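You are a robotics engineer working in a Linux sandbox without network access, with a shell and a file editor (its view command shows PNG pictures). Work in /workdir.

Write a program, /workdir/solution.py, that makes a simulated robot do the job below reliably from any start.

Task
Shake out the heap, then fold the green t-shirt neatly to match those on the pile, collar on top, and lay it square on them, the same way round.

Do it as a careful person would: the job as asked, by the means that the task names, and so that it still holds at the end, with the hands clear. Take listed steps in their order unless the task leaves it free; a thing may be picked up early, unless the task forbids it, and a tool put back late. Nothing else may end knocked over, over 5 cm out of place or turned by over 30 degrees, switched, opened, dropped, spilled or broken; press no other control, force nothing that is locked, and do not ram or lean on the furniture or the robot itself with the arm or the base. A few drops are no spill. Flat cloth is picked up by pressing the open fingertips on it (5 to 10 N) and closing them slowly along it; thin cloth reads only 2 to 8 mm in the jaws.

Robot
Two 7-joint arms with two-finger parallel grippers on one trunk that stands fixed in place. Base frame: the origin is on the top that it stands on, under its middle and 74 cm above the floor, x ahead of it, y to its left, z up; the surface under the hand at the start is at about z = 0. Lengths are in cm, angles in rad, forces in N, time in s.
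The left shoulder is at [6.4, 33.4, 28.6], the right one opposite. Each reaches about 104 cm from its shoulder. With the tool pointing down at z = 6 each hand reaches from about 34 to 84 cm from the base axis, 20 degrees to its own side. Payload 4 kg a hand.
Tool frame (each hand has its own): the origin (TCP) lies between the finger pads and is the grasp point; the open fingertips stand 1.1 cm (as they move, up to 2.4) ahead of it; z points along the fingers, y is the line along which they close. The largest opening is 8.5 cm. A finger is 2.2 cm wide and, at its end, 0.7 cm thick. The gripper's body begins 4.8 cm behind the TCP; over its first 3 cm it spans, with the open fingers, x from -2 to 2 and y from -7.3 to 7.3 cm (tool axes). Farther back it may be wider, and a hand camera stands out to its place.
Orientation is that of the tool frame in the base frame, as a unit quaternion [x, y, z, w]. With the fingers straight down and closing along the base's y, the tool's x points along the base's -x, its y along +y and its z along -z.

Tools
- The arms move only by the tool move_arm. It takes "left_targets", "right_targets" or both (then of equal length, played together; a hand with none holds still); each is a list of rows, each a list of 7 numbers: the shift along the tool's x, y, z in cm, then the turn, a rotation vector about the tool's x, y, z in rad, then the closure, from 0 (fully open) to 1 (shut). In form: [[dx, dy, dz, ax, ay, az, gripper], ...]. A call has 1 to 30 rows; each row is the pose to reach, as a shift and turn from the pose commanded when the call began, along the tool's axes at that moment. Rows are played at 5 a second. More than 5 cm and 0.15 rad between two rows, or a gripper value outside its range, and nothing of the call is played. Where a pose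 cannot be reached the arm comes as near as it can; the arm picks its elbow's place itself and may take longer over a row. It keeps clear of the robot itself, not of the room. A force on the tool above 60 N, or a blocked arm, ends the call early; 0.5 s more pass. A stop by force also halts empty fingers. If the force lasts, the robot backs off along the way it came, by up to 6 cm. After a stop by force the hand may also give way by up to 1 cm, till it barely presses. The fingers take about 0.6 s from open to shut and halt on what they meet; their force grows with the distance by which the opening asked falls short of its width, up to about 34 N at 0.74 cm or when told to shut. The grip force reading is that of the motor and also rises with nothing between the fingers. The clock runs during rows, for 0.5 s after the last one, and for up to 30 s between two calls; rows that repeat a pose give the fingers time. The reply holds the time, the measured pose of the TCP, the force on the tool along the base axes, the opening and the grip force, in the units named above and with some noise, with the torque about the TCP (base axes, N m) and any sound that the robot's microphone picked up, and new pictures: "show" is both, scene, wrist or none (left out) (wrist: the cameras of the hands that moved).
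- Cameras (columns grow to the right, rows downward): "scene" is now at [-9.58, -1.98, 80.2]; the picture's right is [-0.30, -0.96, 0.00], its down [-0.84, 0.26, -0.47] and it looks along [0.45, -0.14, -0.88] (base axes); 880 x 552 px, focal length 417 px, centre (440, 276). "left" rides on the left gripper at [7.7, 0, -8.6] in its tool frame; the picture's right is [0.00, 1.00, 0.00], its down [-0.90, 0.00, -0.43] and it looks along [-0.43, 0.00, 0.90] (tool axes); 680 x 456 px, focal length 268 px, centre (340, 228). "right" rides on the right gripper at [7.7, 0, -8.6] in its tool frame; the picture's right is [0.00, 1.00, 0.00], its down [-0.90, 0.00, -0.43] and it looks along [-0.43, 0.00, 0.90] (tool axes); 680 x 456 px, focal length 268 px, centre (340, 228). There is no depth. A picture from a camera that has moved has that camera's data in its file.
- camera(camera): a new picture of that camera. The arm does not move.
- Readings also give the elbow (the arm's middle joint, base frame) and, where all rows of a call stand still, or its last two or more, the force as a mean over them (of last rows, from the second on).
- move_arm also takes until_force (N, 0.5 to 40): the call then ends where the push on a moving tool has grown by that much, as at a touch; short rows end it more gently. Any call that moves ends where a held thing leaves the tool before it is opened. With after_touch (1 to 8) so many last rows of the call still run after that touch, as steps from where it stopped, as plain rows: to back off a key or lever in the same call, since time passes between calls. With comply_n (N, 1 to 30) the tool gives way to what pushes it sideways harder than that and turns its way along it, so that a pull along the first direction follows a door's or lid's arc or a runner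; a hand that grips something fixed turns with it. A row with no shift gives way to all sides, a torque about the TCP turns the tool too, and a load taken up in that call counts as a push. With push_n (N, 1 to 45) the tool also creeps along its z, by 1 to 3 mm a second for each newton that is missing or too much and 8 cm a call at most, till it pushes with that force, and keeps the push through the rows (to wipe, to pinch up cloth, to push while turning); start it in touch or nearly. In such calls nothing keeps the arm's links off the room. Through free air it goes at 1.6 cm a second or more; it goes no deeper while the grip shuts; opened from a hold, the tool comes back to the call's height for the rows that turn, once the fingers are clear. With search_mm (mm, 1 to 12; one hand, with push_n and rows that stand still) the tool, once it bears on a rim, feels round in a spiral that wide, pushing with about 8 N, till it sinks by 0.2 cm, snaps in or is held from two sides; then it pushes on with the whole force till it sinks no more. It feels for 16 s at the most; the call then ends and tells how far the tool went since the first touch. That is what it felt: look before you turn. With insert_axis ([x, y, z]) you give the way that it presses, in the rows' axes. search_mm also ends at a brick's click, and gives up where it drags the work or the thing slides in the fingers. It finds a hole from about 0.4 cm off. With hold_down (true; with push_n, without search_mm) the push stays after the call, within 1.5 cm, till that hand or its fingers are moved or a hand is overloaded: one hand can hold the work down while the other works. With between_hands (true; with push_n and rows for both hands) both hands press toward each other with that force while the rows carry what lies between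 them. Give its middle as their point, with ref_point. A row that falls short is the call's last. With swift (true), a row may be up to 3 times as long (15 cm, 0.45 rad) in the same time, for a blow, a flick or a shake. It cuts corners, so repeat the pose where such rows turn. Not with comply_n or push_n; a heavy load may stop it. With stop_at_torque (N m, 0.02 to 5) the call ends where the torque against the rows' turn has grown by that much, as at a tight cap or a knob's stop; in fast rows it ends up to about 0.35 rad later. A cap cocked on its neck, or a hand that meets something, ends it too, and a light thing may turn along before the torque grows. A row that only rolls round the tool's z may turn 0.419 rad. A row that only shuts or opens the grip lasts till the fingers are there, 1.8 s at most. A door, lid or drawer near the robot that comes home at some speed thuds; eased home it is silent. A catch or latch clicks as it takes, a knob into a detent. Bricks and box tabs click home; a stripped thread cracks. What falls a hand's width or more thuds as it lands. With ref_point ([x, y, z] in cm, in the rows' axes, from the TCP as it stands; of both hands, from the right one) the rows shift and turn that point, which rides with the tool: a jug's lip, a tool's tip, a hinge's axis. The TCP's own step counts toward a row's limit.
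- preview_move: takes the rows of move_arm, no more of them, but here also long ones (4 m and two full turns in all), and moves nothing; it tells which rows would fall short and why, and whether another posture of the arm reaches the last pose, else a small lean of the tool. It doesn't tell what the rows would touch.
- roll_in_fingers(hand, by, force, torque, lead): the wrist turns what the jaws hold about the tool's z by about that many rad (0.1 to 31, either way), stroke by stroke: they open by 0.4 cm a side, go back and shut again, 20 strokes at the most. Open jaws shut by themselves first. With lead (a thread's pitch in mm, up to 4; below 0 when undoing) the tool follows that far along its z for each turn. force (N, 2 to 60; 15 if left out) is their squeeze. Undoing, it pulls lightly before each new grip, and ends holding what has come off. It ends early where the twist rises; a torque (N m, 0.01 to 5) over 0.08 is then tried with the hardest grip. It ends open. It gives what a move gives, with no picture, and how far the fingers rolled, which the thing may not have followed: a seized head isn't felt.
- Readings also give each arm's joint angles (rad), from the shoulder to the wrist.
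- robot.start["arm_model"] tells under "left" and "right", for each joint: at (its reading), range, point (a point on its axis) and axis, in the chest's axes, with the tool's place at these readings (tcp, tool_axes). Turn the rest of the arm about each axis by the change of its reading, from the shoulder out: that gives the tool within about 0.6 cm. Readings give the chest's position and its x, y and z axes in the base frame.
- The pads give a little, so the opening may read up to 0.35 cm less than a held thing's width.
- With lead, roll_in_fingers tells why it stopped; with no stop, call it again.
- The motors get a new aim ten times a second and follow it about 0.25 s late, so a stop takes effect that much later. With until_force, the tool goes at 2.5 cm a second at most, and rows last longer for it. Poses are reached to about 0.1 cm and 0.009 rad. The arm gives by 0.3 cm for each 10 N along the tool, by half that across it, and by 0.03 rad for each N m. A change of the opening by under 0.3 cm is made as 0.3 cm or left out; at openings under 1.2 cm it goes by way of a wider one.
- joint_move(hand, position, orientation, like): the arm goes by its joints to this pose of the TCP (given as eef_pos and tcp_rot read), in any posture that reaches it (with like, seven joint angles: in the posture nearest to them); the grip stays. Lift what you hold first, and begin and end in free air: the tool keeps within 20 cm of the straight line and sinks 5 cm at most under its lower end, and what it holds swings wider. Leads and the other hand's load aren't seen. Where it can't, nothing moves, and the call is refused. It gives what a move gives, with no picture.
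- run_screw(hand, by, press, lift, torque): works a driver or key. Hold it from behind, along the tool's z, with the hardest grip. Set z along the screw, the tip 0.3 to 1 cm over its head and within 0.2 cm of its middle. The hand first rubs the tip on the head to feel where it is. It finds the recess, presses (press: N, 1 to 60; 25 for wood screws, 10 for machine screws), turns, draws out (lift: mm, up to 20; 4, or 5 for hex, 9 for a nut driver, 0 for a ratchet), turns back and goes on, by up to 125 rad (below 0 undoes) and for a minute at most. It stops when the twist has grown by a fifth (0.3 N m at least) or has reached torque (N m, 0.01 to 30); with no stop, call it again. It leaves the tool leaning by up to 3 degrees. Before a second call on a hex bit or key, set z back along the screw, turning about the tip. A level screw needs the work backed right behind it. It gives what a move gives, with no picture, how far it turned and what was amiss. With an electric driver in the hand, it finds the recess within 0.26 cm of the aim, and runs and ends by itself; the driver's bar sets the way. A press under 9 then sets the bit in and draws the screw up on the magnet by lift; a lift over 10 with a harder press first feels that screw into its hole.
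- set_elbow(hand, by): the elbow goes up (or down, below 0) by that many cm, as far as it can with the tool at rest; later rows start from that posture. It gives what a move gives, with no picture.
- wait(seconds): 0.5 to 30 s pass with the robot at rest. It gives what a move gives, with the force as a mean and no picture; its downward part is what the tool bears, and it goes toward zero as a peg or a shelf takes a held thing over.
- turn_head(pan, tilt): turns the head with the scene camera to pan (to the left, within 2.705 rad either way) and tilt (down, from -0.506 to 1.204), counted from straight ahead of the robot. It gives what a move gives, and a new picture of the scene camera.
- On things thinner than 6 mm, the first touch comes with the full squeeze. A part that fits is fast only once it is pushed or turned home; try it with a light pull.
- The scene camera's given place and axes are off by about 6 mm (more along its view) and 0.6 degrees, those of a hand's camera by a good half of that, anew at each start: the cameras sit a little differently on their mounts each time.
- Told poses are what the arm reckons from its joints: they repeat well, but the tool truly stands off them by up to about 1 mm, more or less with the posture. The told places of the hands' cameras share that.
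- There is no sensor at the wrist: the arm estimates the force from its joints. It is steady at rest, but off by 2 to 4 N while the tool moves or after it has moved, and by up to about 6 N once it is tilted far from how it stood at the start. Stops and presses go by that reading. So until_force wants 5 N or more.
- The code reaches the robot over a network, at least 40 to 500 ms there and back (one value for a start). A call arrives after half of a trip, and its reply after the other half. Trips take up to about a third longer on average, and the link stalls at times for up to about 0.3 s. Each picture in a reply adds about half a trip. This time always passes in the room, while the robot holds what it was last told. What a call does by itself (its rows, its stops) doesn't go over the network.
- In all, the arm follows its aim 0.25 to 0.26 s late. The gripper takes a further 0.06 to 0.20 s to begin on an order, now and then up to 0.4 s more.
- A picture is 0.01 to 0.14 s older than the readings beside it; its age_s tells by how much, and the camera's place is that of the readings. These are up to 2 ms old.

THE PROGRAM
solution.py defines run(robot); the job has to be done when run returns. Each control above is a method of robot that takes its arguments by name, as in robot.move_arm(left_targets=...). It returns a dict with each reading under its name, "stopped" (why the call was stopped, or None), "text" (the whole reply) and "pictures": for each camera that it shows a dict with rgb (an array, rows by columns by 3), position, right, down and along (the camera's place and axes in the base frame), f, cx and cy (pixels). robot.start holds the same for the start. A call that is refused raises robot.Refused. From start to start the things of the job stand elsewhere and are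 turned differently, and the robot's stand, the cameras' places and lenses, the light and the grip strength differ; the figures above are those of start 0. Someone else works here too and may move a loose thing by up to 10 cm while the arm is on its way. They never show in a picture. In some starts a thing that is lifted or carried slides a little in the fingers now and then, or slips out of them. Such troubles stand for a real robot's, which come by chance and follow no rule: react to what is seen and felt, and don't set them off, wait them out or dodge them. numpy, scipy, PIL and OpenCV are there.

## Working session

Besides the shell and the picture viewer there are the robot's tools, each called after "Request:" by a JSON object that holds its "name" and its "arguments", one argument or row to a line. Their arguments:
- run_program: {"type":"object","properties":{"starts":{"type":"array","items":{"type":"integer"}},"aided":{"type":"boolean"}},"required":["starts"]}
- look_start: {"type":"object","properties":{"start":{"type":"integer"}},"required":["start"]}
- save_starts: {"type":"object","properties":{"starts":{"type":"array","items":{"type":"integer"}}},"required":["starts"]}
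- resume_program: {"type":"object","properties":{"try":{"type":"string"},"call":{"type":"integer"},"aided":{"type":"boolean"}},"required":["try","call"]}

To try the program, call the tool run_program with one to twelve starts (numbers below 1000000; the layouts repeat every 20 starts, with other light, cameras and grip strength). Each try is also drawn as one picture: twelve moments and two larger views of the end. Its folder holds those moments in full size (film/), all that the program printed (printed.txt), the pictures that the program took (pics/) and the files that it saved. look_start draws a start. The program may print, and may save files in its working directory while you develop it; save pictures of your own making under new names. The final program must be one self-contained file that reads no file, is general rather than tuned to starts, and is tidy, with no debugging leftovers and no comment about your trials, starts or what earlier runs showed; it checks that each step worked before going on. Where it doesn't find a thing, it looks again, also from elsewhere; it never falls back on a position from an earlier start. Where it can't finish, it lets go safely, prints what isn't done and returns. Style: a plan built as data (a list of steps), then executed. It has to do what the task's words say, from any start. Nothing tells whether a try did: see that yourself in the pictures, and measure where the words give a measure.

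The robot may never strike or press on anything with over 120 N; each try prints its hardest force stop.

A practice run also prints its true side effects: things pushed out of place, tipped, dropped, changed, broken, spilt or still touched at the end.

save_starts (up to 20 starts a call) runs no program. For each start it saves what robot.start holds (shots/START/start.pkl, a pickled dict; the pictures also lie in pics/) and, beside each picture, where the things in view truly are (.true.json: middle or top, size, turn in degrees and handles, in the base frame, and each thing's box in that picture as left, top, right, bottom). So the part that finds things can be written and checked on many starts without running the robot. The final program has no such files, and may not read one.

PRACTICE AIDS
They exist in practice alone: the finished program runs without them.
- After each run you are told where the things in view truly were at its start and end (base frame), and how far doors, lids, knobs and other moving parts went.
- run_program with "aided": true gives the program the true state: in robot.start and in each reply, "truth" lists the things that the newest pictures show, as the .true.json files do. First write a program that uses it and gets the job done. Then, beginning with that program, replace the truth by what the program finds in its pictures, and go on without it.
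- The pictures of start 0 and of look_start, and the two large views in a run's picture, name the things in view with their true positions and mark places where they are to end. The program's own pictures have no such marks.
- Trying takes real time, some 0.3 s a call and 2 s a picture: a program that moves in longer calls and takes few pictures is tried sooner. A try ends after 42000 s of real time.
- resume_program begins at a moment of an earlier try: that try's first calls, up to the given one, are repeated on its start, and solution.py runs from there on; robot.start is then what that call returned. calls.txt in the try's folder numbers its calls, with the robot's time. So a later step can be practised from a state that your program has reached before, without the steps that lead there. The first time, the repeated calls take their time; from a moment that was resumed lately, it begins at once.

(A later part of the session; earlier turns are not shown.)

```bash
cd /workdir/dev; cat c1.py
```

```text
"""Shake out a t-shirt, fold it like those on the pile and lay it on them.

Every stage is a pinch with both hands, a lift that lets the cloth hang flat, and a laying path.
A path that turns back half way leaves a fold, with the part laid first underneath.
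Lengths are in cm and angles in degrees; a heading is counted from the base's x towards its y.
"""
from collections import namedtuple

import cv2
import numpy as np
from scipy.ndimage import gaussian_filter1d
from scipy.optimize import least_squares
from scipy.spatial.transform import Rotation as Rot

HANDS = ("left", "right")
SIDE = {"left": 1, "right": -1}
UP = np.array([0.0, 0.0, 1.0])

# The robot.
SHOULDER = {"left": np.array([6.4, 33.4, 28.6]), "right": np.array([6.4, -33.4, 28.6])}
WRIST_REACH = (26.0, 69.0)      # from the shoulder to the wrist
UPPER_ARM, FOREARM = 42.1, 31.4
ELBOW_BACK = {"left": 20.0, "right": 3.0}       # how far it may swing behind the shoulder
WRIST_BEND = 114
HEAD = np.array([-15.0, 0.0, 79.0])
WRIST = 31.0                    # from the wrist to the TCP
TIP = 2.4                       # from the TCP to the shut fingertips
OPENING = 8.5
CAMERA = np.array([7.7, 0.0, -8.6 - TIP])       # from the fingertips, in the tool's axes


class Trouble(Exception):
    """A step did not work; the text says what was seen or felt."""


# ---------------------------------------------------------------- geometry

def heading(angle):
    return np.array([np.cos(np.radians(angle)), np.sin(np.radians(angle)), 0.0])


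def bearing(v):
    return float(np.degrees(np.arctan2(v[1], v[0])))


def wrap(angle):
    return (angle + 180) % 360 - 180


def level(p, z=0.0):
    return np.array([p[0], p[1], z], float)


def span(a, b):
    return float(np.hypot(a[0] - b[0], a[1] - b[1]))


class Frame(namedtuple("Frame", "origin angle")):
    """A place and a heading; at() counts along the heading, to its left and upward."""

    def at(self, along=0.0, left=0.0, up=0.0):
        along, left, up = (np.asarray(v, float)[..., None] for v in (along, left, up))
        return self.origin + along * heading(self.angle) + left * heading(self.angle + 90) + up * UP

    def moved(self, along=0.0, left=0.0, up=0.0):
        return Frame(self.at(along, left, up), self.angle)

    def turned(self, angle):
        return Frame(self.origin, self.angle + angle)

    def local(self, p):
        d = np.asarray(p) - self.origin
        return d @ heading(self.angle), d @ heading(self.angle + 90)


class Pose(namedtuple("Pose", "tip yaw lean", defaults=(np.zeros(3),))):
    """A hand: where its shut fingertips are, the heading of its camera side, and how far
    (the length of lean) and which way its fingers point off straight down."""

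    @classmethod
    def of(cls, tcp, axes):
        z = axes[:, 2]
        lean = heading(bearing(z)) * np.degrees(np.arctan2(np.hypot(z[0], z[1]), -z[2]))
        upright = Rot.from_rotvec(-np.radians(np.cross(lean, UP))).apply(axes[:, 0])
        return cls(tcp + TIP * z, bearing(upright), lean)

    @property
    def axes(self):
        x = heading(self.yaw)
        upright = np.column_stack([x, np.cross(x, UP), -UP])
        return Rot.from_rotvec(np.radians(np.cross(self.lean, UP))).as_matrix() @ upright

    @property
    def tcp(self):
        return self.tip - TIP * self.axes[:, 2]

    def lifted(self, height):
        return self._replace(tip=self.tip + height * UP)

    def backed(self, distance):
        return self._replace(tip=self.tip - distance * self.axes[:, 2])

    def roll(self, hand):
        """The wrist's turn from its middle position."""
        return wrap(self.yaw - bearing(self.tip - SHOULDER[hand]))

    def in_reach(self, hand, jaws_level=False):
        """The same pose, leaned just enough for the arm to reach it with the elbow forward and clear of the head."""
        pose, outward = self, heading(bearing(self.tip - SHOULDER[hand]))
        if jaws_level:
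            outward = heading(self.yaw) * np.copysign(1, outward @ heading(self.yaw))
        for _ in range(55):
            fingers = pose.axes[:, 2]
            wrist = pose.tcp - WRIST * fingers
            arm = wrist - SHOULDER[hand]
            reach = np.linalg.norm(arm)
            rise = np.arcsin(arm[2] / reach) + np.arccos(min(1, (UPPER_ARM ** 2 + reach ** 2 - FOREARM ** 2) / (2 * UPPER_ARM * reach)))
            elbow = UPPER_ARM * (np.cos(rise) * heading(bearing(arm)) + np.sin(rise) * UP)
            if reach < WRIST_REACH[0] or UPPER_ARM * np.cos(rise) < -ELBOW_BACK[hand]:
                pose = pose._replace(lean=pose.lean - outward)
            elif reach > WRIST_REACH[1] or (arm - elbow) @ fingers < FOREARM * np.cos(np.radians(WRIST_BEND)):
                pose = pose._replace(lean=pose.lean + outward)
            elif np.linalg.norm(wrist - HEAD) < 18:
                pose = pose._replace(lean=pose.lean - heading(bearing(wrist - HEAD)))
            else:
                break
        return pose

    def towards(self, goal, hand, t):
        """The pose part of the way to goal; the wrist turns the way that avoids its stop."""
        swing = wrap(bearing(goal.tip - SHOULDER[hand]) - bearing(self.tip - SHOULDER[hand]))
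        turn = goal.roll(hand) - self.roll(hand) + swing
        if abs(wrap(turn)) < 20:
            turn = wrap(turn)
        return Pose(self.tip + (goal.tip - self.tip) * t, self.yaw + turn * t,
                    self.lean + (goal.lean - self.lean) * t)


class Arm:
    """Kinematics of one arm, to name its elbow-up posture for a pose."""

    def __init__(self, start, hand):
        model, chest = start["arm_model"][hand], np.array(start["chest position"])
        self.hand, self.zero, self.range = hand, np.array(model["at"]), np.array(model["range"])
        self.points, self.axes = np.array(model["point"]) + chest, np.array(model["axis"])
        self.tcp, self.tool = np.array(model["tcp"]) + chest, Rot.from_matrix(np.array(model["tool_axes"]).T)

    def forward(self, q):
        turn, shift, points, axes = Rot.identity(), np.zeros(3), [], []
        for point, axis, angle in zip(self.points, self.axes, q - self.zero):
            points.append(turn.apply(point) + shift)
            axes.append(turn.apply(axis))
            joint = Rot.from_rotvec(axis * angle)
            shift, turn = shift + turn.apply(point - joint.apply(point)), turn * joint
        return turn.apply(self.tcp) + shift, turn * self.tool, np.array(points), np.array(axes)

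    def posture(self, pose):
        side, goal = SIDE[self.hand], Rot.from_matrix(pose.axes)
        outward = bearing(pose.tcp - WRIST * pose.axes[:, 2] - SHOULDER[self.hand])
        q = np.array([np.radians(90 + wrap(-side * outward - 90)), 0.5, 0, 1.5, 0, 1.1, 0])
        tcp, tool, _, _ = self.forward(q)
        q[6] = -side * np.radians(wrap(pose.yaw - Pose.of(tcp, tool.as_matrix()).yaw))
        for _ in range(25):
            tcp, tool, points, axes = self.forward(q)
            error = np.r_[(pose.tcp - tcp) / 100, 0.3 * (goal * tool.inv()).as_rotvec()]
            jacobian = np.vstack([np.cross(axes, (tcp - points) / 100).T, 0.3 * axes.T])
            jacobian[:, 2] = 0
            step = jacobian.T @ np.linalg.solve(jacobian @ jacobian.T + 1e-4 * np.eye(6), error)
            q = np.clip(q + step * 0.3 / max(0.3, np.abs(step).max()), *self.range.T)
        return q


# ---------------------------------------------------------------- motion

Leg = namedtuple("Leg", "poses opening rows", defaults=(None, 1))
Leg.__doc__ = "A straight piece of a move: goals by hand, the opening at its end, its least number of rows."


class Hands:
    """Moves both hands along legs and keeps the newest readings."""

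    def __init__(self, robot):
        self.robot, self.readings = robot, robot.start
        self.opening = {h: OPENING * float(robot.start[h + "_width"] > 1.5) for h in HANDS}

    def pose(self, hand):
        axes = Rot.from_quat(self.readings[hand + "_tcp_rot"]).as_matrix()
        return Pose.of(np.array(self.readings[hand + "_eef_pos"], float), axes)

    def raised(self, height, hands=HANDS):
        """The present poses, moved up to that height if they are lower."""
        poses = {h: self.pose(h) for h in hands}
        return {h: p._replace(tip=level(p.tip, max(height, p.tip[2]))) for h, p in poses.items()}

    def empty(self, hands=HANDS):
        return [h for h in hands if self.readings[h + "_width"] < 0.08]

    def rows(self, legs, step, turn):
        hands = list(legs[0].poses)
        now = {h: (self.pose(h), self.opening[h]) for h in hands}
        rows = []
        for leg in legs:
            goal = {h: (leg.poses[h].in_reach(h), now[h][1] if leg.opening is None else leg.opening) for h in hands}
            count = leg.rows
            for h in hands:
                way = [now[h][0].towards(goal[h][0], h, t) for t in np.linspace(0, 1, 7)]
                for a, b in zip(way, way[1:]):
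                    angle = np.degrees(Rot.from_matrix(a.axes.T @ b.axes).magnitude())
                    count = max(count, int(np.ceil(6 * max(np.linalg.norm(b.tcp - a.tcp) / step, angle / turn))))
            for t in np.arange(1, count + 1) / count:
                rows.append({h: (now[h][0].towards(goal[h][0], h, t), now[h][1] + (goal[h][1] - now[h][1]) * t)
                             for h in hands})
            now = goal
        return rows

    def move(self, *legs, step=4.6, swift=False, show=None, **options):
        """Plays the legs, step cm a row at most; returns the pictures asked for."""
        rows = self.rows(legs, 11 if swift else step, 18 if swift else 7.8)
        for first in range(0, len(rows), 30):
            part, targets = rows[first:first + 30], {}
            for h in part[0]:
                here = self.pose(h)
                targets[h + "_targets"] = [
                    [*(here.axes.T @ (pose.tcp - here.tcp)).tolist(),
                     *Rot.from_matrix(here.axes.T @ pose.axes).as_rotvec().tolist(),
                     float(np.clip(1 - opening / OPENING, 0, 1))] for pose, opening in (row[h] for row in part)]
                self.opening[h] = part[-1][h][1]
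            if swift:
                options["swift"] = True
            if show and first + 30 >= len(rows):
                options["show"] = show
            self.readings = self.robot.move_arm(**targets, **options)
            if self.readings["stopped"]:
                if "until_force" in options:
                    break
                raise Trouble(self.readings["stopped"])
        return self.readings.get("pictures", {})

    def travel(self, hand, pose):
        """Takes an empty hand through free air to the pose and ends with the elbow up."""
        pose, here = pose.in_reach(hand), self.pose(hand)
        if np.linalg.norm(pose.tip - here.tip) < 0.5 and np.allclose(pose.axes, here.axes, atol=0.03):
            return
        try:
            self.readings = self.robot.joint_move(
                hand=hand, position=pose.tcp.tolist(), orientation=Rot.from_matrix(pose.axes).as_quat().tolist(),
                like=Arm(self.robot.start, hand).posture(pose).tolist())
        except self.robot.Refused:
            self.move(Leg({hand: pose}))
        if self.readings["stopped"]:
            raise Trouble(self.readings["stopped"])

    def look_down(self, hand, spot, yaw, height=48.0):
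        """A picture from that height straight above the spot."""
        pose = Pose(np.zeros(3), yaw, 7.5 * heading(yaw))
        self.travel(hand, pose._replace(tip=level(spot, height) - pose.axes @ CAMERA))
        return self.robot.camera(camera=hand)["pictures"][hand]
```

```bash
cd /workdir/dev; cat c2.py
```

```text
# ---------------------------------------------------------------- seeing

CELL = 0.2      # of a top view


def project(picture, points):
    """The column, row and depth at which a picture shows the points."""
    d = np.asarray(points) - picture["position"]
    depth = np.maximum(d @ picture["along"], 1e-3)
    return np.stack([picture["cx"] + picture["f"] * (d @ picture["right"]) / depth,
                     picture["cy"] + picture["f"] * (d @ picture["down"]) / depth], -1)


def disc(radius):
    size = 2 * int(round(radius / CELL)) + 1
    return cv2.getStructuringElement(cv2.MORPH_ELLIPSE, (size, size))


class Patch(namedtuple("Patch", "points outline emblem")):
    """A piece of green cloth from above: its points, those round its edge and those of its print."""

    @property
    def area(self):
        return len(self.points) * CELL ** 2

    @property
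    def middle(self):
        return self.points.mean(axis=0)

    def edge(self, frame, lefts):
        """Where the cloth ends along the frame's heading, on lines that far to its left (0 if they miss it)."""
        along, left = frame.local(self.outline)
        crossings = [along[(abs(left - offset) < 0.75 * CELL) & (along > 0)] for offset in np.atleast_1d(lefts)]
        return np.array([c.min() + CELL if len(c) else 0.0 for c in crossings])


def pile_pixels(picture, green, pile):
    """The part of a picture that shows the pile; green at its rim goes to the pile or to other cloth, whichever is nearer."""
    inner, outer = (cv2.fillConvexPoly(np.zeros(green.shape, np.uint8),
                                       cv2.convexHull(project(picture, pile.corners(margin)).astype(np.int32)), 1)
                    for margin in (-1.5, 1.5))
    green = green.astype(np.uint8)
    other = cv2.morphologyEx(green & (1 - outer), cv2.MORPH_OPEN, np.ones((7, 7), np.uint8))
    seeds = np.select([inner > 0, green == 0, other > 0], [1, 2, 3]).astype(np.int32)
    parts = cv2.watershed(np.dstack([255 * (green | inner)] * 3), seeds)
    return cv2.dilate((parts == 1).astype(np.uint8), np.ones((3, 3), np.uint8)) > 0


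def patches(picture, around, radius, pile=None):
    """The pieces of green cloth near a point, taken to lie at its height; the largest comes first."""
    red, green, blue = cv2.split(cv2.GaussianBlur(picture["rgb"].astype(np.float32), (0, 0), 0.9))
    greenness = (green - 0.65 * red - 0.35 * blue) / (green + 12)
    greenness -= np.median(greenness[green >= np.median(green)])
    if pile is not None:
        greenness[pile_pixels(picture, greenness > 0.14, pile)] = 0
    steps = np.arange(-radius, radius, CELL)
    grid = Frame(np.asarray(around, float), 0).at(steps[:, None], steps[None, :])
    pixels = project(picture, grid).astype(np.float32)
    greenness, light = (cv2.remap(layer, pixels, None, cv2.INTER_LINEAR) for layer in (greenness, red))
    cloth = cv2.morphologyEx((greenness > 0.14).astype(np.uint8), cv2.MORPH_OPEN, disc(0.2))
    found = []
    for contour in cv2.findContours(cv2.morphologyEx(cloth, cv2.MORPH_CLOSE, disc(0.6)),
                                    cv2.RETR_EXTERNAL, cv2.CHAIN_APPROX_NONE)[0]:
        inside = cv2.drawContours(np.zeros_like(cloth), [contour], 0, 1, -1)
        if inside.sum() * CELL ** 2 > 15:
            usual = np.median(light[(inside & cloth) > 0])
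            core = cv2.erode(inside, disc(0.6)) > 0
            emblem = core & (light > 2.1 * usual) & (greenness < 0.14)
            found.append(Patch(grid[inside > 0], grid[contour[:, 0, 1], contour[:, 0, 0]], grid[emblem]))
    return sorted(found, key=lambda patch: -patch.area)


def largest(picture, around, radius, pile):
    found = patches(picture, around, radius, pile)
    if not found or found[0].area < 100:
        raise Trouble("the green shirt is not in view")
    return found[0]


def lined_up(points, angles, ways=(0,)):
    """The heading, of those given, across which the points fall into the sharpest lines."""
    def sharpness(angle):
        depths = [points @ heading(angle + way) / CELL for way in ways]
        counts = [gaussian_filter1d(np.bincount((d - d.min()).astype(int) + 6, minlength=300) * 1.0, 1.5) for d in depths]
        return sum(c @ c for c in counts)
    return float(max(angles, key=sharpness))


def printed(picture, around, radius=30, pile=None, reach=100):
    """The piece of cloth with the most print within reach of the point."""
    found = [patch._replace(emblem=patch.emblem[np.linalg.norm(patch.emblem - around, axis=1) < reach])
             for patch in patches(picture, around, radius, pile)]
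    found = [patch for patch in found if len(patch.emblem) * CELL ** 2 > 8]
    if not found:
        raise Trouble("no printed green cloth is in view")
    return max(found, key=lambda patch: len(patch.emblem))


class Block(namedtuple("Block", "frame length width")):
    """A box on the table, with its frame in the middle of its top. A pile's frame heads away from the collar."""

    @classmethod
    def of(cls, patch):
        middle = patch.emblem.mean(axis=0)
        near = patch.outline[np.linalg.norm(patch.outline - middle, axis=1) < 16]
        angle = lined_up(near, np.arange(0, 90, 0.5), (0, 90))
        lines = np.arange(-6, 6.1, 0.5)
        frame = min((Frame(middle, wrap(angle + turn)) for turn in (0, 90, 180, 270)),
                    key=lambda f: np.median(patch.edge(f, lines)))      # the print lies nearest to the fold
        fold, collar = np.median(patch.edge(frame, lines)), np.percentile(patch.edge(frame.turned(180), lines), 90)
        frame = frame.moved((fold - collar) / 2)
        sides = [np.percentile(patch.edge(frame.turned(turn), lines), 35) for turn in (90, -90)]
        left, right = np.minimum(sides, min(sides) + 1.5)               # other cloth may touch one side
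        return cls(frame.moved(0, (left - right) / 2), fold + collar, left + right)

    @property
    def top(self):
        return float(self.frame.origin[2])

    def corners(self, margin=0.0):
        along, left, up = np.meshgrid([-1, 1], [-1, 1], [-self.top, 0])
        return self.frame.at(along * (self.length / 2 + margin), left * (self.width / 2 + margin), up).reshape(-1, 3)

    def distance(self, points):
        along, left = self.frame.local(points)
        out = np.stack([abs(along) - self.length / 2, abs(left) - self.width / 2, points[..., 2] - self.top])
        return np.linalg.norm(np.maximum(out, 0), axis=0) + np.minimum(out.max(axis=0), 0)


def locate_print(pictures, around):
    """From several views by one camera: the middle of a print, and the pixels by which that camera is off."""
    seen = [project(picture, printed(picture, around).emblem.mean(axis=0)) for picture in pictures]

    def misses(x):
        return np.concatenate([project(picture, x[:3]) + x[3:] - pixel for picture, pixel in zip(pictures, seen)])
    fit = least_squares(misses, np.r_[around, 0, 0])
    if np.abs(fit.fun).max() > 2 or np.abs(fit.x[3:]).max() > 14:
        raise Trouble("the views of the pile do not agree")
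    return fit.x[:3], fit.x[3:]


def heap_ends(patch, angle=None):
    """The two ends of a heap, left one first, each as a frame that heads out of the heap. They are the sleeves:
    the points farthest apart, or those farthest to each side of a shirt that was laid along that heading."""
    if angle is None:
        apart = np.linalg.norm(patch.outline[:, None] - patch.outline[None], axis=2)
        tips = sorted(patch.outline[list(np.unravel_index(apart.argmax(), apart.shape))], key=lambda p: p @ heading(-25))
    else:
        tips = [patch.outline[np.argmax(patch.outline @ heading(angle + turn))] for turn in (90, -90)]
    corners = [patch.points[np.linalg.norm(patch.points - tip, axis=1) < 3.0].mean(axis=0) for tip in tips]
    return [Frame(corner, bearing(corner - patch.middle)) for corner in corners]


def print_frame(shirt, angle):
    """The middle of the print's collar end, on a shirt that lies with its hem roughly towards that heading."""
    frame = Frame(shirt.emblem.mean(axis=0), lined_up(shirt.emblem, angle + np.arange(-15, 15.1, 0.5)))
    along, left = frame.local(shirt.emblem)
    return frame.moved(np.percentile(along, 0.5), np.percentile(left, (1, 99)).mean())


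def straight_edge(shirt, frame, half):
    """The edge ahead of the frame, as a frame on it that heads out of the cloth, and how far it is from straight."""
    lefts = np.arange(-half, half + 0.1, 0.5)
    ends = shirt.edge(frame, lefts)
    slope, middle = np.polyfit(lefts, ends, 1)
    return frame.moved(middle).turned(-np.degrees(np.arctan(slope))), float(np.abs(ends - middle - slope * lefts).max())


def sides(shirt, frame):
    """The frame moved sideways to the middle of the cloth, and the cloth's width there."""
    left, right = (np.median(shirt.edge(frame.turned(turn), np.arange(-1.5, 1.6, 0.5))) for turn in (90, -90))
    return frame.moved(0, (left - right) / 2), left + right


def collar_tips(shirt, frame):
    """The two ends of the neckline, by hand; the frame lies on the print and heads towards the hem."""
    along, left = frame.local(shirt.outline)
    tips = {h: shirt.outline[np.argmax(0.25 * SIDE[h] * left - along - 9 * (abs(left) > 10))] for h in HANDS}
    if span(*tips.values()) < 3:
        tips = {h: frame.at(-shirt.edge(frame.turned(180), -5.0 * SIDE[h])[0], 5.0 * SIDE[h]) for h in HANDS}
    return tips


def shoulders(shirt, frame, distance):
    """The points of the shoulder seams that lie that far from the ends of the neckline, by hand."""
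    found = {}
    for h, tip in collar_tips(shirt, frame).items():
        along, left = Frame(tip, frame.angle).local(shirt.outline)
        ring = (abs(np.hypot(along, left) - distance) < CELL) & (SIDE[h] * left > 0)
        if not ring.any():
            raise Trouble("a shoulder does not show")
        found[h] = shirt.outline[ring][np.argmin(along[ring])]
    return found
```

```bash
cd /workdir/dev; cat c3.py
```

```text
# ---------------------------------------------------------------- the place of work

# Points of a hand that is ready to pinch, from its fingertips in the tool's axes.
HAND = np.array([[sx * x, sy * y, -back] for sx in (-1, 0, 1) for sy in (-1, 0, 1) for x, y, back in
                 ((1.1, 2.4, 0), (1.3, 2.9, 3.8), (1.8, 4.6, 5.8), (2, 6.3, 8), (2, 6.3, 10.5), (3.8, 3.8, 12.5),
                  (4.5, 4.5, 20))] + [[x, y, -back] for x in (6, 9.7) for y in (-2, 2) for back in (9, 13)])
FOOT = (5.5, 9.0)       # radius and height of the foot of the head's mast
MAST = (Block(Frame(np.array([-4, 0, 14.0]), 0), 21.6, 6.4), Block(Frame(np.array([-7, 0, 90.0]), 0), 19, 5))
AISLE = Frame(np.zeros(3), bearing(SHOULDER["left"]))       # from the mast to the left arm's base
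# Where the left hand waits while the right one looks, and where the right one waits while the left passes the mast.
IN_FRONT, BEHIND = Pose(np.array([34.0, 34.0, 36.0]), -40), Pose(np.array([-20.0, 25.0, 36.0]), 170)
PASSING, ASIDE = Pose(AISLE.at(15, 0, 38), -100), Pose(np.array([30.0, -12.0, 36.0]), -30)
WORK = 25               # the heading across the table in front of the robot
PINCH = 3.2             # the opening from which cloth is pinched
CLOTH = 0.4             # the height of a shirt that lies flat
TILT = -55              # the fingers' lean as they lay the shoulders down


def approach(pose):
    """The points that a hand sweeps while it comes in along its fingers."""
    return np.vstack([pose.backed(distance).tip + HAND @ pose.axes.T for distance in range(0, 16, 2)])


def off_mast(points):
    foot = np.maximum(np.hypot(points[:, 0], points[:, 1]) - FOOT[0], points[:, 2] - FOOT[1])
    return min(foot.min(), *(np.maximum(block.distance(points), FOOT[1] - points[:, 2]).min() for block in MAST))


def between(poses):
    return span(poses["left"].tip, poses["right"].tip)


def in_aisle(spot):
    return span(spot, SHOULDER["left"]) < 24


class Lane(namedtuple("Lane", "frame room cameras", defaults=({"left": -90, "right": -90},))):
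    """A line along which the shirt is laid, how far the hands may go on it, and to which side each hand's camera is."""

    def abreast(self, along, up, half, lean=0.0):
        """Both hands side by side, with the jaws along the lane and the fingers leaned that way."""
        frame, along = self.frame, np.clip(along, -self.room, self.room)
        return {h: Pose(frame.at(along, SIDE[h] * half, up), frame.angle + self.cameras[h], lean * heading(frame.angle))
                for h in HANDS}


def in_line(frame, left, up):
    """Both hands on a line along a half-folded shirt, with the jaws across it; the frame lies on its fold."""
    ahead, across = heading(frame.angle), heading(frame.angle - 90) * np.clip(-2.2 * left, 0, 20)
    right = Pose(frame.at(-V["grip"], left, up), frame.angle, 7 * ahead + across).in_reach("right")
    return {"right": right, "left": Pose(frame.at(-2.2, left, up), frame.angle, (right.lean @ ahead - 18) * ahead + across)}


class Site(namedtuple("Site", "hem collar hang fold cramped")):
    """The lanes for laying the hem flat, for laying the collar flat, for hanging by the shoulders and for the half fold."""

    @classmethod
    def beside(cls, pile):
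        """In front of the robot, if the pile leaves room there; else in the aisle and on the pile's own top."""
        room = (pile.corners() @ heading(-45)).min()
        if room > 22:
            hem, collar, fold = (Frame(np.array([x, y, 0.0]) + np.clip(room - needs, -6, 0) * heading(-45), angle)
                                 for x, y, angle, needs in ((32, 1, WORK, 39), (15, 0, 0, 35), (17, 1, WORK, 34)))
            return cls(Lane(hem, 16), Lane(collar, 34), Lane(fold.moved(5), 0), Lane(fold, 21), False)
        outward, inward = {"left": 90, "right": -90}, {"left": -90, "right": 90}
        fold = Lane(pile.frame.moved(V["on_pile"] - pile.length / 2, -3), 21, inward)
        while off_mast(approach(fold.abreast(0, 1.6, 14.5, TILT)["left"])) < 1.6:
            fold = fold._replace(frame=fold.frame.moved(0, -0.5))
        return cls(Lane(AISLE.moved(V["aisle_hem"]), 10, outward), Lane(AISLE.moved(9, 3), 16.5, outward),
                   Lane(fold.frame.moved(10, 4), 0, inward), fold, True)


# ---------------------------------------------------------------- the job

class Job:
    """The steps of the plan, and what they have found out so far."""

    def __init__(self, robot):
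        self.robot, self.hands = robot, Hands(robot)
        self.pile = self.site = self.pinched = self.laid_along = None
        self.camera_offset = np.zeros(2)

    # -- looking

    def look(self, spot, roll=-70):
        """A picture from above by the right hand, with its wrist rolled that far and the left hand out of the way."""
        if in_aisle(spot) != (self.hands.pose("left").tip[0] < 0):
            self.hands.travel("right", ASIDE)
            self.hands.travel("left", PASSING)
        self.hands.travel("left", BEHIND if in_aisle(spot) else IN_FRONT)
        picture = self.hands.look_down("right", spot, bearing(spot - SHOULDER["right"]) + (-15 if in_aisle(spot) else roll))
        return dict(picture, cx=picture["cx"] + self.camera_offset[0], cy=picture["cy"] + self.camera_offset[1])

    def search(self, find):
        """Looks round with the head until find makes something of the picture."""
        pan, tilt = self.robot.start["head pan, tilt"]
        for turn in (0, 0.6, -0.6, 1.3):
            try:
                return find(self.robot.turn_head(pan=pan + turn, tilt=tilt)["pictures"]["scene"])
            except Trouble as trouble:
                reason = trouble
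                self.hands.travel("left", BEHIND if self.hands.pose("left").tip[0] < 0 else IN_FRONT)
        raise reason

    def see_shirt(self, spot):
        spot = level(spot, CLOTH)
        return printed(self.look(spot, -30), spot, 36, self.pile)

    # -- handling

    def fit_in(self, hand, end, outward_lean=8.0):
        """The pose for pinching an end of the heap that keeps the hand off the pile and the mast."""
        def cost(turn, lean):
            outward = end.angle + 8 + turn
            yaw = outward + self.site.hem.cameras[hand] - 90 * SIDE[hand]
            pose = Pose(level(end.origin), yaw, -lean * heading(outward)).in_reach(hand, True)
            points = approach(pose)
            clearance = min(off_mast(points) - 0.7, self.pile.distance(points).min())
            swing = abs(wrap(bearing(pose.backed(WRIST + 15).tip - SHOULDER[hand]) + 30 * SIDE[hand]))
            crowding = max(0.0, 1.2 - clearance) + max(0.0, abs(pose.roll(hand)) - 165) + max(0.0, swing - 143) / 10
            return abs(turn) / 30 + abs(pose.lean @ heading(outward) + outward_lean) / 14 + crowding + crowding ** 2, pose
        return min((cost(turn, lean) for turn in range(-90, 91, 10) for lean in range(-24, 21, 4)),
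                   key=lambda pair: pair[0])[1]

    def pinch(self, poses, surface, opening=PINCH):
        """Presses the open fingertips on the cloth, closes them along it and lifts it a little."""
        poses = {h: pose._replace(tip=level(pose.tip, surface)).in_reach(h, True) for h, pose in poses.items()}
        poses = {h: pose.lifted(np.abs(pose.axes[2, :2]) @ (1.1, opening / 2)) for h, pose in poses.items()}

        def above(height):
            return {h: pose.lifted(height) for h, pose in poses.items()}

        def pressing(width):
            return Leg(above(0.1 - 0.022 * max(0.0, width - 1) ** 2), width)      # the tips close along an arc
        if any(np.linalg.norm(self.hands.pose(h).tip - poses[h].tip) > 6 for h in HANDS):
            for hand in ("right", "left"):
                self.hands.travel(hand, poses[hand].backed(21))
            self.hands.move(Leg({h: pose.backed(13) for h, pose in poses.items()}, opening))
        self.pinched = poses
        self.hands.move(Leg(above(1.2), opening), *(pressing(opening * part) for part in (1, 1, 0.67, 0.33, 0)),
                        Leg(above(0.25)), Leg(above(3.0)), show="wrist")
        self.check_hold()
        return poses

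    def check_hold(self):
        empty = self.hands.empty()
        if empty:
            raise Trouble("nothing is in the %s hand" % " and the ".join(empty))

    def stretch(self, line, most):
        """Draws the hands apart until the cloth between them is taut, and returns half their distance then.
        line gives their poses for half their distance."""
        self.hands.move(Leg(line(most)), step=0.5, until_force=5.0)
        self.check_hold()
        reached = between({h: self.hands.pose(h) for h in HANDS}) / 2
        print("stretch", round(reached, 2), "of", round(most, 2), bool(self.hands.readings["stopped"]))
        return reached - 0.5 if self.hands.readings["stopped"] else most

    def shake(self, line, heights):
        self.hands.move(*(Leg(line(height)) for height in heights for _ in range(2)), swift=True, show="scene")
        self.check_hold()

    def release(self, path, angle, step=4.6):
        """Follows the path, opens the jaws at its end and draws the hands straight up from the shirt, laid at that angle."""
        def above(height):
            return {h: pose.lifted(height) for h, pose in path[-1].items()}
        self.hands.move(*map(Leg, path), step=step, show="both")
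        self.check_hold()
        self.hands.move(Leg(above(0.5), PINCH + 0.3), Leg(above(1.5), rows=3), Leg(above(15)), show="scene")
        self.pinched, self.laid_along = None, angle

    def let_go(self):
        """Puts the shirt back where it was taken, if it is held, and draws the hands clear."""
        if self.pinched is None:
            return
        poses, self.pinched = self.pinched, None
        height = min(self.hands.pose(h).tip[2] - poses[h].tip[2] for h in HANDS)
        self.hands.move(Leg({h: pose.lifted(max(height, 3)) for h, pose in poses.items()}),
                        Leg({h: pose.lifted(3) for h, pose in poses.items()}),
                        Leg({h: pose.lifted(3) for h, pose in poses.items()}, PINCH + 0.3, 4),
                        Leg({h: pose.backed(18) for h, pose in poses.items()}))

    # -- steps

    def find_pile(self):
        spot = self.search(lambda picture: printed(picture, np.array([25.0, -10.0, 5.0]), 60)).emblem.mean(axis=0)
        self.camera_offset = np.zeros(2)
        pictures = [self.look(spot + 12 * heading(100)), self.look(spot, -150), self.look(spot)]
        spot, self.camera_offset = locate_print(pictures, spot)
        print("pile seen", spot, self.camera_offset)
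        self.pile = Block.of(printed(self.look(spot), spot, reach=13))

    def feel_pile(self):
        """Finds the height of the pile's top by a light touch."""
        touch = Pose(self.pile.frame.origin, bearing(self.pile.frame.origin - SHOULDER["right"]) - 70)
        self.hands.move(Leg({"right": touch.lifted(2.8)}, 0.0), Leg({"right": touch.lifted(2.8)}, rows=2))
        self.hands.move(Leg({"right": touch.lifted(-2.0)}), step=0.25, until_force=5.0)
        top, felt = self.hands.pose("right").tip[2], self.hands.readings["stopped"]
        self.hands.move(Leg({"right": touch.lifted(25)}, OPENING))
        print("pile felt", top, felt)
        if not felt or top > self.pile.top + 2:
            raise Trouble("the pile's top is not felt where it was seen")
        self.pile = self.pile._replace(frame=Frame(level(touch.tip, top + V["give"]), self.pile.frame.angle))

    def measure_pile(self):
        spot = self.pile.frame.origin
        pile = Block.of(printed(self.look(spot), spot, reach=15))
        if not 12 < pile.width < pile.length < 30:
            raise Trouble("the pile's outline is not that of a folded shirt")
        self.pile, self.site = pile, Site.beside(pile)
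        print("pile", self.pile, self.site)

    def shake_out(self):
        """Lifts the heap by its two ends, shakes it and lays it down with the hem flat."""
        spot = level(self.search(lambda picture: largest(picture, np.array([20.0, -5.0, 2.0]), 55, self.pile)).middle, CLOTH)
        ends = heap_ends(largest(self.look(spot, -135), spot, 35, self.pile), self.laid_along)
        left = self.fit_in("left", ends[0])
        right = self.fit_in("right", ends[1], 8 + max(0.0, left.lean @ heading(ends[0].angle)) / 2)
        poses = self.pinch({"left": left, "right": right}, -0.1)
        print("G1", poses)
        lane = self.site.hem
        self.hands.move(Leg({h: pose.backed(16) for h, pose in poses.items()}), Leg(lane.abreast(-1, 37.6, 20.5)))
        half = self.stretch(lambda half: lane.abreast(-1, 37.6, half), 24)
        self.shake(lambda up: lane.abreast(-1, up, half), (31.6, 41.6, 31.6, 39.6))
        path = ((4, 33, 0), (1.5, 30.5, 0), (-10, 17.9, 1.5), (-13, 14.6, 2), (-16, 8.6, 4))
        self.release([lane.abreast(along, up, half - slack) for along, up, slack in path], lane.frame.angle)

    def spread(self):
        """Lifts the shirt by its hem, shakes it and lays it down with the shoulders flat."""
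        laid, lane = self.site.hem.frame, self.site.collar
        spot = laid.at(-3, 0, CLOTH)
        shirt = largest(self.look(spot, -30), spot, 36, self.pile)
        hem, bow = straight_edge(shirt, Frame(shirt.middle, laid.angle), 9)
        middle, width = sides(shirt, hem.moved(-6))
        print("hem", hem, bow, middle, width)
        if bow > 3 or not 24 < width < 36 or abs(hem.angle - laid.angle) > 25:
            raise Trouble("the hem does not lie open")
        half = width / 2 - 2.8
        poses = self.pinch({h: Pose(middle.at(shirt.edge(middle, SIDE[h] * half)[0] - 3.5, SIDE[h] * half),
                                    middle.angle + lane.cameras[h]) for h in HANDS}, 0.0)
        half = between(poses) / 2
        self.hands.move(Leg(lane._replace(frame=middle).abreast(-4, 15, half)), Leg(lane.abreast(8, 43, half - 0.2)))
        half = self.stretch(lambda half: lane.abreast(8, 43, half), half + 1)
        self.shake(lambda up: lane.abreast(8, up, half), (47, 40, 47, 44))
        path = ((0, 44), (1.5, 38), (12, 25.5), (16.5, 21), (27, 11), (33.5, 7))
        self.release([lane.abreast(along, up, half) for along, up in path], lane.frame.angle)

    def halve(self):
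        """Lifts the shirt by its shoulders and lays its upper half back over the lower one."""
        laid, hang, lane = self.site.collar.frame, self.site.hang, self.site.fold
        shirt = self.see_shirt(laid.at(11))
        frame = print_frame(shirt, laid.angle)
        seams = shoulders(shirt, frame, V["shoulder"])
        print("shoulders", frame, [np.round(frame.local(p), 1) for p in (*collar_tips(shirt, frame).values(), *seams.values())])
        poses = self.pinch({h: Pose(seams[h] + V["below"] * heading(frame.angle), frame.angle + lane.cameras[h])
                            for h in HANDS}, 0.0)
        half, lifted = between(poses) / 2, lane._replace(frame=Frame((poses["left"].tip + poses["right"].tip) / 2, frame.angle))
        self.hands.move(Leg(lifted.abreast(5, 15, half)), Leg(lifted.abreast(5, 42 + hang.frame.origin[2], half - 0.2)),
                        Leg(hang.abreast(0, 42, half - 0.2)))
        half = self.stretch(lambda half: hang.abreast(0, 42, half), half + 3)
        self.shake(lambda up: hang.abreast(0, up, half), (46, 39, 46, 42))
        path = ((-2.2, 40, 0), (-0.7, 35, 0), (8.3, 27, 0), (20.8, 15, 0), (13, 13, 0.3), (6, 9, 0.7), (0.7, 4.5, 1), (0, 1.6, 1))
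        path = [lane.abreast(along, up, half - 0.3 * (up < 10), TILT * part) for along, up, part in path]
        if self.site.cramped:       # keeps the right wrist over the shirt, as there may be no room beyond the pile
            for poses in path:
                poses["right"] = poses["right"]._replace(lean=poses["right"].lean + 12 * heading(lane.frame.angle - 90))
        self.release(path, lane.frame.angle, step=3.3)

    def see_half(self):
        """The fold of the half-folded shirt, as a frame that heads away from the collar."""
        end = self.site.fold.frame
        if self.site.cramped:
            spot = self.pile.frame.at(up=2 * CLOTH)
            shirt = printed(self.look(spot), spot)
        else:
            self.measure_pile()
            shirt = self.see_shirt(end.at(4))
        frame = print_frame(shirt, end.angle)
        aside = frame.local(self.pile.frame.origin)[1] if self.site.cramped else 0.0
        fold, bow = straight_edge(shirt, frame.moved(0, aside), 8.5)
        fold = Frame(fold.at(0, -aside), (fold.angle + frame.angle) / 2)
        length = 8.5 + frame.local(fold.origin)[0]
        print("half-folded", frame, fold, "bow", round(bow, 2), "length", round(length, 2), "back", np.round(shirt.edge(frame.turned(180), (-9, -5, 0, 5, 9)), 1),
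              "sides", sides(shirt, fold.moved(-2.5)))
        crooked = bow > 1.5 or abs(length - self.pile.length) > 2.2 or abs(fold.angle - frame.angle) > 4.5
        if crooked and not self.site.cramped:
            raise Trouble("the half fold is not straight, or not as long as the pile")
        return fold, length

    def stack(self):
        """Lifts the half-folded shirt along one side, which folds it, and lays it on the pile over the other."""
        fold, length = self.see_half()
        surface = (self.pile.top if self.site.cramped else 0.0) - V["depth4"]
        for opening in (V["pinch4"], V["pinch4"] + 1):
            poses = self.pinch(in_line(fold, V["a"], 0), surface, opening)
            if self.hands.readings["right_width"] > 0.45:       # both halves are in the jaws
                break
            self.hands.move(Leg({h: pose.lifted(1.5) for h, pose in poses.items()}), Leg({h: pose.lifted(1.5) for h, pose in poses.items()}, opening, 4))
        goal = self.pile.frame.moved(length / 2 - 0.45)
        midway = Frame((fold.origin + goal.origin) / 2, fold.angle + wrap(goal.angle - fold.angle) / 2)
        self.hands.move(Leg(in_line(fold, V["a"] - 3, 14)), Leg(in_line(fold, V["a"] - 14, 36)), Leg(in_line(midway, 4, 37.6)),
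                        Leg(in_line(goal, 9.2, 35.5)), Leg(in_line(goal, 9.2, 35.5), rows=2), show="both")
        self.check_hold()
        k = V["turn"]
        path = ((0.5, 34), (k, 35 - k), (12.5, 14), (8, 7.5), (3.5, 3.2), (0, V["drop"]))
        self.hands.move(*(Leg(in_line(goal, V["near"] - x, up)) for x, up in path[:2]), step=3, show="both")
        self.release([in_line(goal, V["near"] - x, up) for x, up in path[2:]], goal.angle, step=2.5)

    def inspect(self):
        """Compares the outline and the print of the stack with the pile as it was."""
        pile = self.pile
        self.hands.move(Leg({"left": self.hands.pose("left").lifted(12)}))
        frame = pile.frame.moved(up=1.8)
        stack = printed(self.look(frame.origin), frame.origin, reach=13)
        emblem = print_frame(stack, frame.angle)
        along, left = frame.local(emblem.origin)
        print("stack print", np.round((along, left), 1), emblem.angle - frame.angle)
        over = [stack.edge(frame.turned(turn), np.arange(-8, 8.1, 2)) - size / 2
                for turn, size in ((0, pile.length), (180, pile.length), (90, pile.width), (270, pile.width))]
        print("stack over", np.round(over, 1).tolist())
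        if abs(left) > 2 or abs(emblem.angle - frame.angle) > 8 or np.max(over) > 2.5:
            raise Trouble("the shirt does not lie square on the pile")
```

```bash
cd /workdir/dev; cat c4.py dbg.py r2.py mk.py dry.sh
```

```text
# ---------------------------------------------------------------- the plan

Step = namedtuple("Step", "name action back")       # back: the steps to go on from after a first, second, ... failure
PLAN = [
    Step("find the pile", Job.find_pile, ["find the pile"] * 2),
    Step("feel the pile's height", Job.feel_pile, ["find the pile"] * 2),
    Step("measure the pile", Job.measure_pile, ["find the pile"] * 2),
    Step("shake out the heap", Job.shake_out, ["shake out the heap"] * 3),
    Step("spread the shirt", Job.spread, ["spread the shirt", "shake out the heap", "shake out the heap"]),
    Step("fold it in half", Job.halve, ["fold it in half", "fold it in half", "shake out the heap"]),
    Step("fold its sides under and lay it on the pile", Job.stack, ["shake out the heap"] * 2),
    Step("check the stack", Job.inspect, []),
]


def run(robot):
    job, names = Job(robot), [step.name for step in PLAN]
    ways_back = {step.name: list(step.back) for step in PLAN}
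    index = 0
    while index < len(PLAN):
        step = PLAN[index]
        try:
            step.action(job)
            index += 1
        except (Trouble, robot.Refused) as trouble:
            print("Could not %s: %s." % (step.name, trouble))
            job.let_go()
            if not ways_back[step.name]:
                print("Not done: %s." % "; ".join(names[index:]))
                return job
            index = names.index(ways_back[step.name].pop(0))
    print("The shirt lies folded on the pile.")
    return job


# ---- development logging
import time as _time
_print = print
def print(*a):
    with open('log.txt', 'a') as f: _print(*a, file=f)
class Spy:
    def __init__(s, robot):
        s.__dict__.update(robot=robot, start=robot.start, Refused=robot.Refused, t0=_time.time(), n=0)
    def __getattr__(s, name):
        def call(**kw):
            import traceback
            tag = "/".join(f.name for f in traceback.extract_stack()[:-1] if f.filename == __file__ and f.name not in ("run", "move", "core_run", "call"))
            s.n += 1
            try: r = getattr(s.robot, name)(**kw)
            except Exception as e: print(f"#{s.n} {tag} {name} REFUSED {e}"); raise
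            hs = [h for h in HANDS if h + "_targets" in kw or kw.get("hand") == h]
            print(f"#{s.n} {tag} {name} rows={len(kw.get(hs[0] + '_targets', [])) if hs else ''} t={r.get('t')} real={_time.time()-s.t0:.0f} {'PIC' if r.get('pictures') else ''} {r.get('stopped') or ''}", *[f"\n    {h[0]} p={r[h+'_eef_pos']} F={r[h+'_force']} w={r[h+'_width']} g={r[h+'_grip_force']} q={np.round(r[h+'_joint angles'],2).tolist()}" for h in hs])
            for l in r["text"].split("\n"):
                if l and not l.startswith(("left_", "right_", "t:", "chest", "head", "left joints", "right joints")): print("    !", l)
            for t in r.get("truth") or []:
                if "club" in t["name"] and name == "move_arm": print("    T", t["centre"], t["own_corners"], t["neck"], t["lies_open"])
                if "folded" in t["name"] and t["centre"][2] > 4.5 and name == "move_arm": print("    P", t["centre"], t.get("yaw"))
            return r
        return call

V = dict(shoulder=8.5, below=2.3, a=9.2, turn=17.5, near=7.8, grip=15.2, pinch4=4.8, depth4=0.0, drop=1.7, give=0.1, on_pile=7.3, aisle_hem=20.5)
VARIANTS = {}
core_run = run
def run(robot):
    import traceback
    np.set_printoptions(precision=2, suppress=True, legacy="1.25")
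    n = int(round(robot.start["left_eef_pos"][2] * 100)) % 12; cramped = robot.start["head pan, tilt"][0] > 0.5; V.update(VARIANTS.get(n, {})); print("variant", n, V)
    if cramped:
        for i, s in enumerate(PLAN): PLAN[i] = s._replace(back=s.back[:1] if s.back[:1] == [s.name] else [])
    try:
        job = core_run(Spy(robot))
        if cramped: robot.camera(camera="scene"); return
        spot, frame = job.pile.frame.at(up=1.5), job.pile.frame
        job.hands.travel("right", Pose(np.array([30.0, -36, 45]), -70))
        pose = Pose(np.zeros(3), frame.angle - 90, 40 * heading(frame.angle + 180))
        job.hands.travel("left", pose._replace(tip=frame.at(27, 0, 21) - pose.axes @ CAMERA))
        job.robot.camera(camera="left")
    except Exception:
        print("FAILED", traceback.format_exc())
open('/workdir/solution.py','w').write(''.join(open(f).read() for f in ('c1.py','c2.py','c3.py','c4.py','dbg.py','r2.py')))
python3 mk.py; python3 fake.py "$@" 2>&1 | awk '/^#/{c=$1" "$2; next} /^=====|FAILED|Error|Trouble|File|Could not|Not done|lies folded/{print} /^    !/{print c, $0}' | cut -c1-330
```

```bash
cd /workdir/dev; cat fake.py; sh dry.sh 4 8
```

```text
"""kinematics-only stand-in for dry runs"""
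import sys, numpy as np
from common import *; from kin import *
def segd(a,b,c,d):
    A=a+np.linspace(0,1,12)[:,None]*(b-a); B=c+np.linspace(0,1,12)[:,None]*(d-c)
    return np.linalg.norm(A[:,None]-B[None],axis=-1).min()
def caps(A,q):
    p,R,P,_=A.fk(q); x,y,z=R.T
    return {'base':(P[0]*[1,1,0],P[1],4.7),'upper':(P[1],P[3],4.7),'fore':(P[3],P[5],4.2),'wrist':(P[5],p-8*z,4.0),'fing':(p-5*z,p+1.5*z,1.6),'link':(p-5.5*z-4.3*y,p-5.5*z+4.3*y,2),'cam':(p-9.5*z,p-9.5*z+7.7*x,2.6),'vis':(p-18*z+5*x-3*y,p-18*z+5*x+3*y,2.2)}
MAST={'foot':(np.zeros(3),np.array([0,0,6.]),5.5),'brk':(np.array([-7,0,11.]),np.array([4,0,11.]),3),'pole':(np.array([0,0,12.]),np.array([-14,0,78.]),2.2),'head':(np.array([-14,-4,80.]),np.array([-14,4,80.]),5)}
def gaps(f):
    C={h:caps(f.A[h],f.q[h]) for h in f.A}; out=[]
    for a,(p,q,r) in C['left'].items():
        for b,(c,d,e) in C['right'].items(): out.append((segd(p,q,c,d)-r-e,f'L{a}-R{b}'))
    for h in C:
        for a,(p,q,r) in C[h].items():
            if a!='base':
                for b,(c,d,e) in MAST.items(): out.append((segd(p,q,c,d)-r-e,f'{h}{a}-{b}'))
                out.append((f.wall-max(p[0]-p[1],q[0]-q[1])/2**.5-r-1,f'{h}{a}-endwall')); out.append((min(p[0]+p[1],q[0]+q[1])/2**.5+36-r-1,f'{h}{a}-backwall'))
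            if a in('wrist','link','cam','vis'):
                for b in('base','upper'): c,d,e=C[h][b]; out.append((segd(p,q,c,d)-r-e,f'{h}{a}-own{b}'))
    return min(out)
class Refused(Exception): pass
class Fake:
    Refused=Refused
    def __init__(s,i):
        s.start,T=load(i); s.start['truth']=T; s.A={h:Arm(s.start,h) for h in('left','right')}; s.q={h:s.A[h].at.copy() for h in s.A}; s.t=0; s.g={h:0 for h in s.A}; s.rel=[]; s.first=22.3; s.wall=43 if i in(4,8) else 71.5
    def reply(s,text=''):
        r=dict(s.start); r['t']=round(s.t,1); r['text']=text or 't: 0'; r.pop('truth'); r['stopped']=None
        for h in s.A:
            p,R,P,_=s.A[h].fk(s.q[h]); r[h+'_eef_pos']=p.round(2).tolist(); r[h+'_tcp_rot']=Rot.from_matrix(R).as_quat().tolist(); r[h+'_joint angles']=s.q[h].round(2).tolist(); r[h+'_width']=max(.5,8.5*(1-s.g[h]))
        return r
    def move_arm(s,swift=False,**kw):
        txt=[]; H=[h for h in s.A if kw.get(h+'_targets')]; n=len(kw[H[0]+'_targets']); assert n<=30
        if len(H)==2 and s.g['left']>.95 and kw['left_targets'][-1][6]<.9: s.rel.append([s.A[h].fk(s.q[h])[0]+2.4*s.A[h].fk(s.q[h])[1][:,2] for h in H])
        Z={h:s.A[h].fk(s.q[h])[:2] for h in H}; L=dict(Z); worst=(9,''); short=(0,'')
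        for k in range(n):
            for h in H:
                r=kw[h+'_targets'][k]; p0,R0=Z[h]; lp,lR=L[h]
                p=p0+R0@r[:3]; R=R0@Rot.from_rotvec(r[3:6]).as_matrix(); assert 0<=r[6]<=1
                assert np.linalg.norm(p-lp)<=(15 if swift else 5) and Rot.from_matrix(lR.T@R).magnitude()<=(.45 if swift else .15),(h,k)
                L[h]=p,R; s.q[h],e,ev=s.A[h].track(s.q[h],p,R); s.g[h]=r[6]
                if len(H)==1 and 'until_force' in kw and p[2]-2.4<6.2: r=s.reply(); r['stopped']='force'; return r
                if e>.4: short=max(short,(e,f'{h} row {k}/{n} short {e:.1f} p={p.round()} q={s.q[h].round(2)}'))
            d,nm=gaps(s); worst=min(worst,(d,f'row {k}/{n} gap {d:.1f} {nm}'))
        if short[0]: txt.append('@'+short[1])
        if worst[0]<2: txt.append(worst[1])
        s.t+=n*.2+.8
        if "until_force" in kw: r=s.reply("\n".join(txt)); r["stopped"]="force"; return r
        return s.reply('\n'.join(txt))
    def joint_move(s,hand,position,orientation,like):
        s.q[hand]=np.array(like); s.t+=3; d,nm=gaps(s); p,R,_,_=s.A[hand].fk(s.q[hand]); e=np.linalg.norm(p-position)+30*(Rot.from_quat(orientation).inv()*Rot.from_matrix(R)).magnitude()
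        return s.reply((f'gap {d:.1f} {nm}' if d<2 else '')+(f' @short {e:.1f}' if e>.5 else ''))
    def camera(s,camera): s.t+=.5; r=s.reply(); r['pictures']={camera:s.render(camera)}; return r
    def turn_head(s,pan,tilt): s.t+=1.5; return s.camera('scene')
    def render(s,cam):
        p=dict(s.start['pictures'][cam])
        if cam!='scene':
            t,R,_,_=s.A[cam].fk(s.q[cam]); p.update(position=t+R@[7.7,0,-8.6],right=R@[0,1,0],down=R@[-.9026,0,-.4305],along=R@[-.4305,0,.9026])
        im=np.full(p['rgb'].shape,150,np.uint8); G=(55,115,85); W=(225,220,195)
        def poly(o,a,pts,col,z):
            P=np.array([o[0],o[1],z])+np.array(pts)[:,:1]*hd(a)+np.array(pts)[:,1:]*hd(a+90)
            if ((P-p['position'])@p['along']).min()>3: cv2.fillPoly(im,[(proj(p,P)*8).astype(np.int32)],col,cv2.LINE_AA,3)
        def sym(h): return h+[(x,-y) for x,y in h[::-1]]
        def emb(o,a,z):
            for b in ([(19,6.1),(20.5,6.1)],[(11,5),(14,5)],[(8.5,1),(18,1)]): poly(o,a,sym(b),W,z)
        def packet(o,a,z): poly(o,a,sym([(1,0),(0,5.1),(2,8.8),(21.8,8.8)]),G,z); emb(o,a,z)
        sh=[t for t in s.start['truth'] if 'club' in t['name']][0]; pl=max((q for q in s.start['truth'] if 'folded' in q['name']),key=lambda q:q['centre'][2])
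        a=pl['yaw']-90
        for z in (0,2,4,6.2): packet(np.array(pl['centre'])-10.9*hd(a),a,z)
        top=[(1,0),(0,5.1),(5,15),(12,23),(17,19),(15,15)]
        if not s.rel:
            d=np.array(sh['neck'])-sh['centre']; poly(sh['centre'],np.degrees(np.arctan2(d[1],d[0]))-45,[(-11,-.6),(-9,-5),(-3,-9),(9,-5.5),(8.5,-2),(13,-1.2),(11.5,5.5),(7,8),(-5,7.5)],G,.3)
        else:
            L,R=s.rel[-1]; m=(L+R)/2; a=np.degrees(np.arctan2(*(L-R)[1::-1]))-90; n=len(s.rel)
            if m[2]>5 and n>3: packet(np.array(pl['centre'])-10.9*hd(pl['yaw']-90),pl['yaw']-90,7.4)
            elif n==1: o=m-4.5*hd(a); poly(o,a,sym([(0,0),(0,23),(6,19),(7,15),(21 if s.wall<50 else 27,15)]),G,.3); emb(o-10*hd(a),a,.3)
            elif n==2: o=m-(18 if s.wall<50 else 35)*hd(a); poly(o,a,sym(top+[(21 if s.wall<50 else 40,15)]),G,.3); emb(o,a,.3)
            else:
                o=m-7*hd(a); z=7 if s.wall<50 else .3; packet(np.array(pl['centre'])-10.9*hd(pl['yaw']-90),pl['yaw']-90,6.2); poly(o,a,sym(top+[(s.first,15)]),G,z); emb(o,a,z)
        p['rgb']=im; return p
    def wait(s,seconds): s.t+=seconds; return s.reply()
if __name__=='__main__':
    sys.path.insert(0,'/workdir'); import solution
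    import importlib
    for i in sys.argv[1:]: importlib.reload(solution); solution.print=print; print('=====',i); solution.run(Fake(int(i)))
===== 4
#51 halve/stretch     ! row 6/7 gap 1.8 rightfore-endwall
#53 halve/release     ! row 3/26 gap -1.6 rightwrist-endwall
#54 halve/release     ! row 4/7 gap 0.6 rightwrist-endwall
#55 stack/see_half/look/travel     ! gap 0.6 rightwrist-endwall
#61 stack/pinch     ! row 2/10 gap 2.0 Lwrist-Rcam
#62 stack     ! row 8/16 gap 1.7 Lwrist-Rcam
#63 stack     ! row 8/9 gap 1.9 Lwrist-Rcam
#64 stack/release     ! row 0/12 gap 2.0 Lwrist-Rcam
#65 stack/release     ! row 6/7 gap 1.9 Lwrist-Rcam
#66 inspect     ! row 0/3 gap 1.8 Lwrist-Rcam
The shirt lies folded on the pile.
===== 8
#52 halve/shake     ! @left row 0/8 short 0.5 p=[12. 12. 55.] q=[ 2.57 -0.35  0.65  1.27  0.31  2.04 -1.2 ]
The shirt lies folded on the pile.
```

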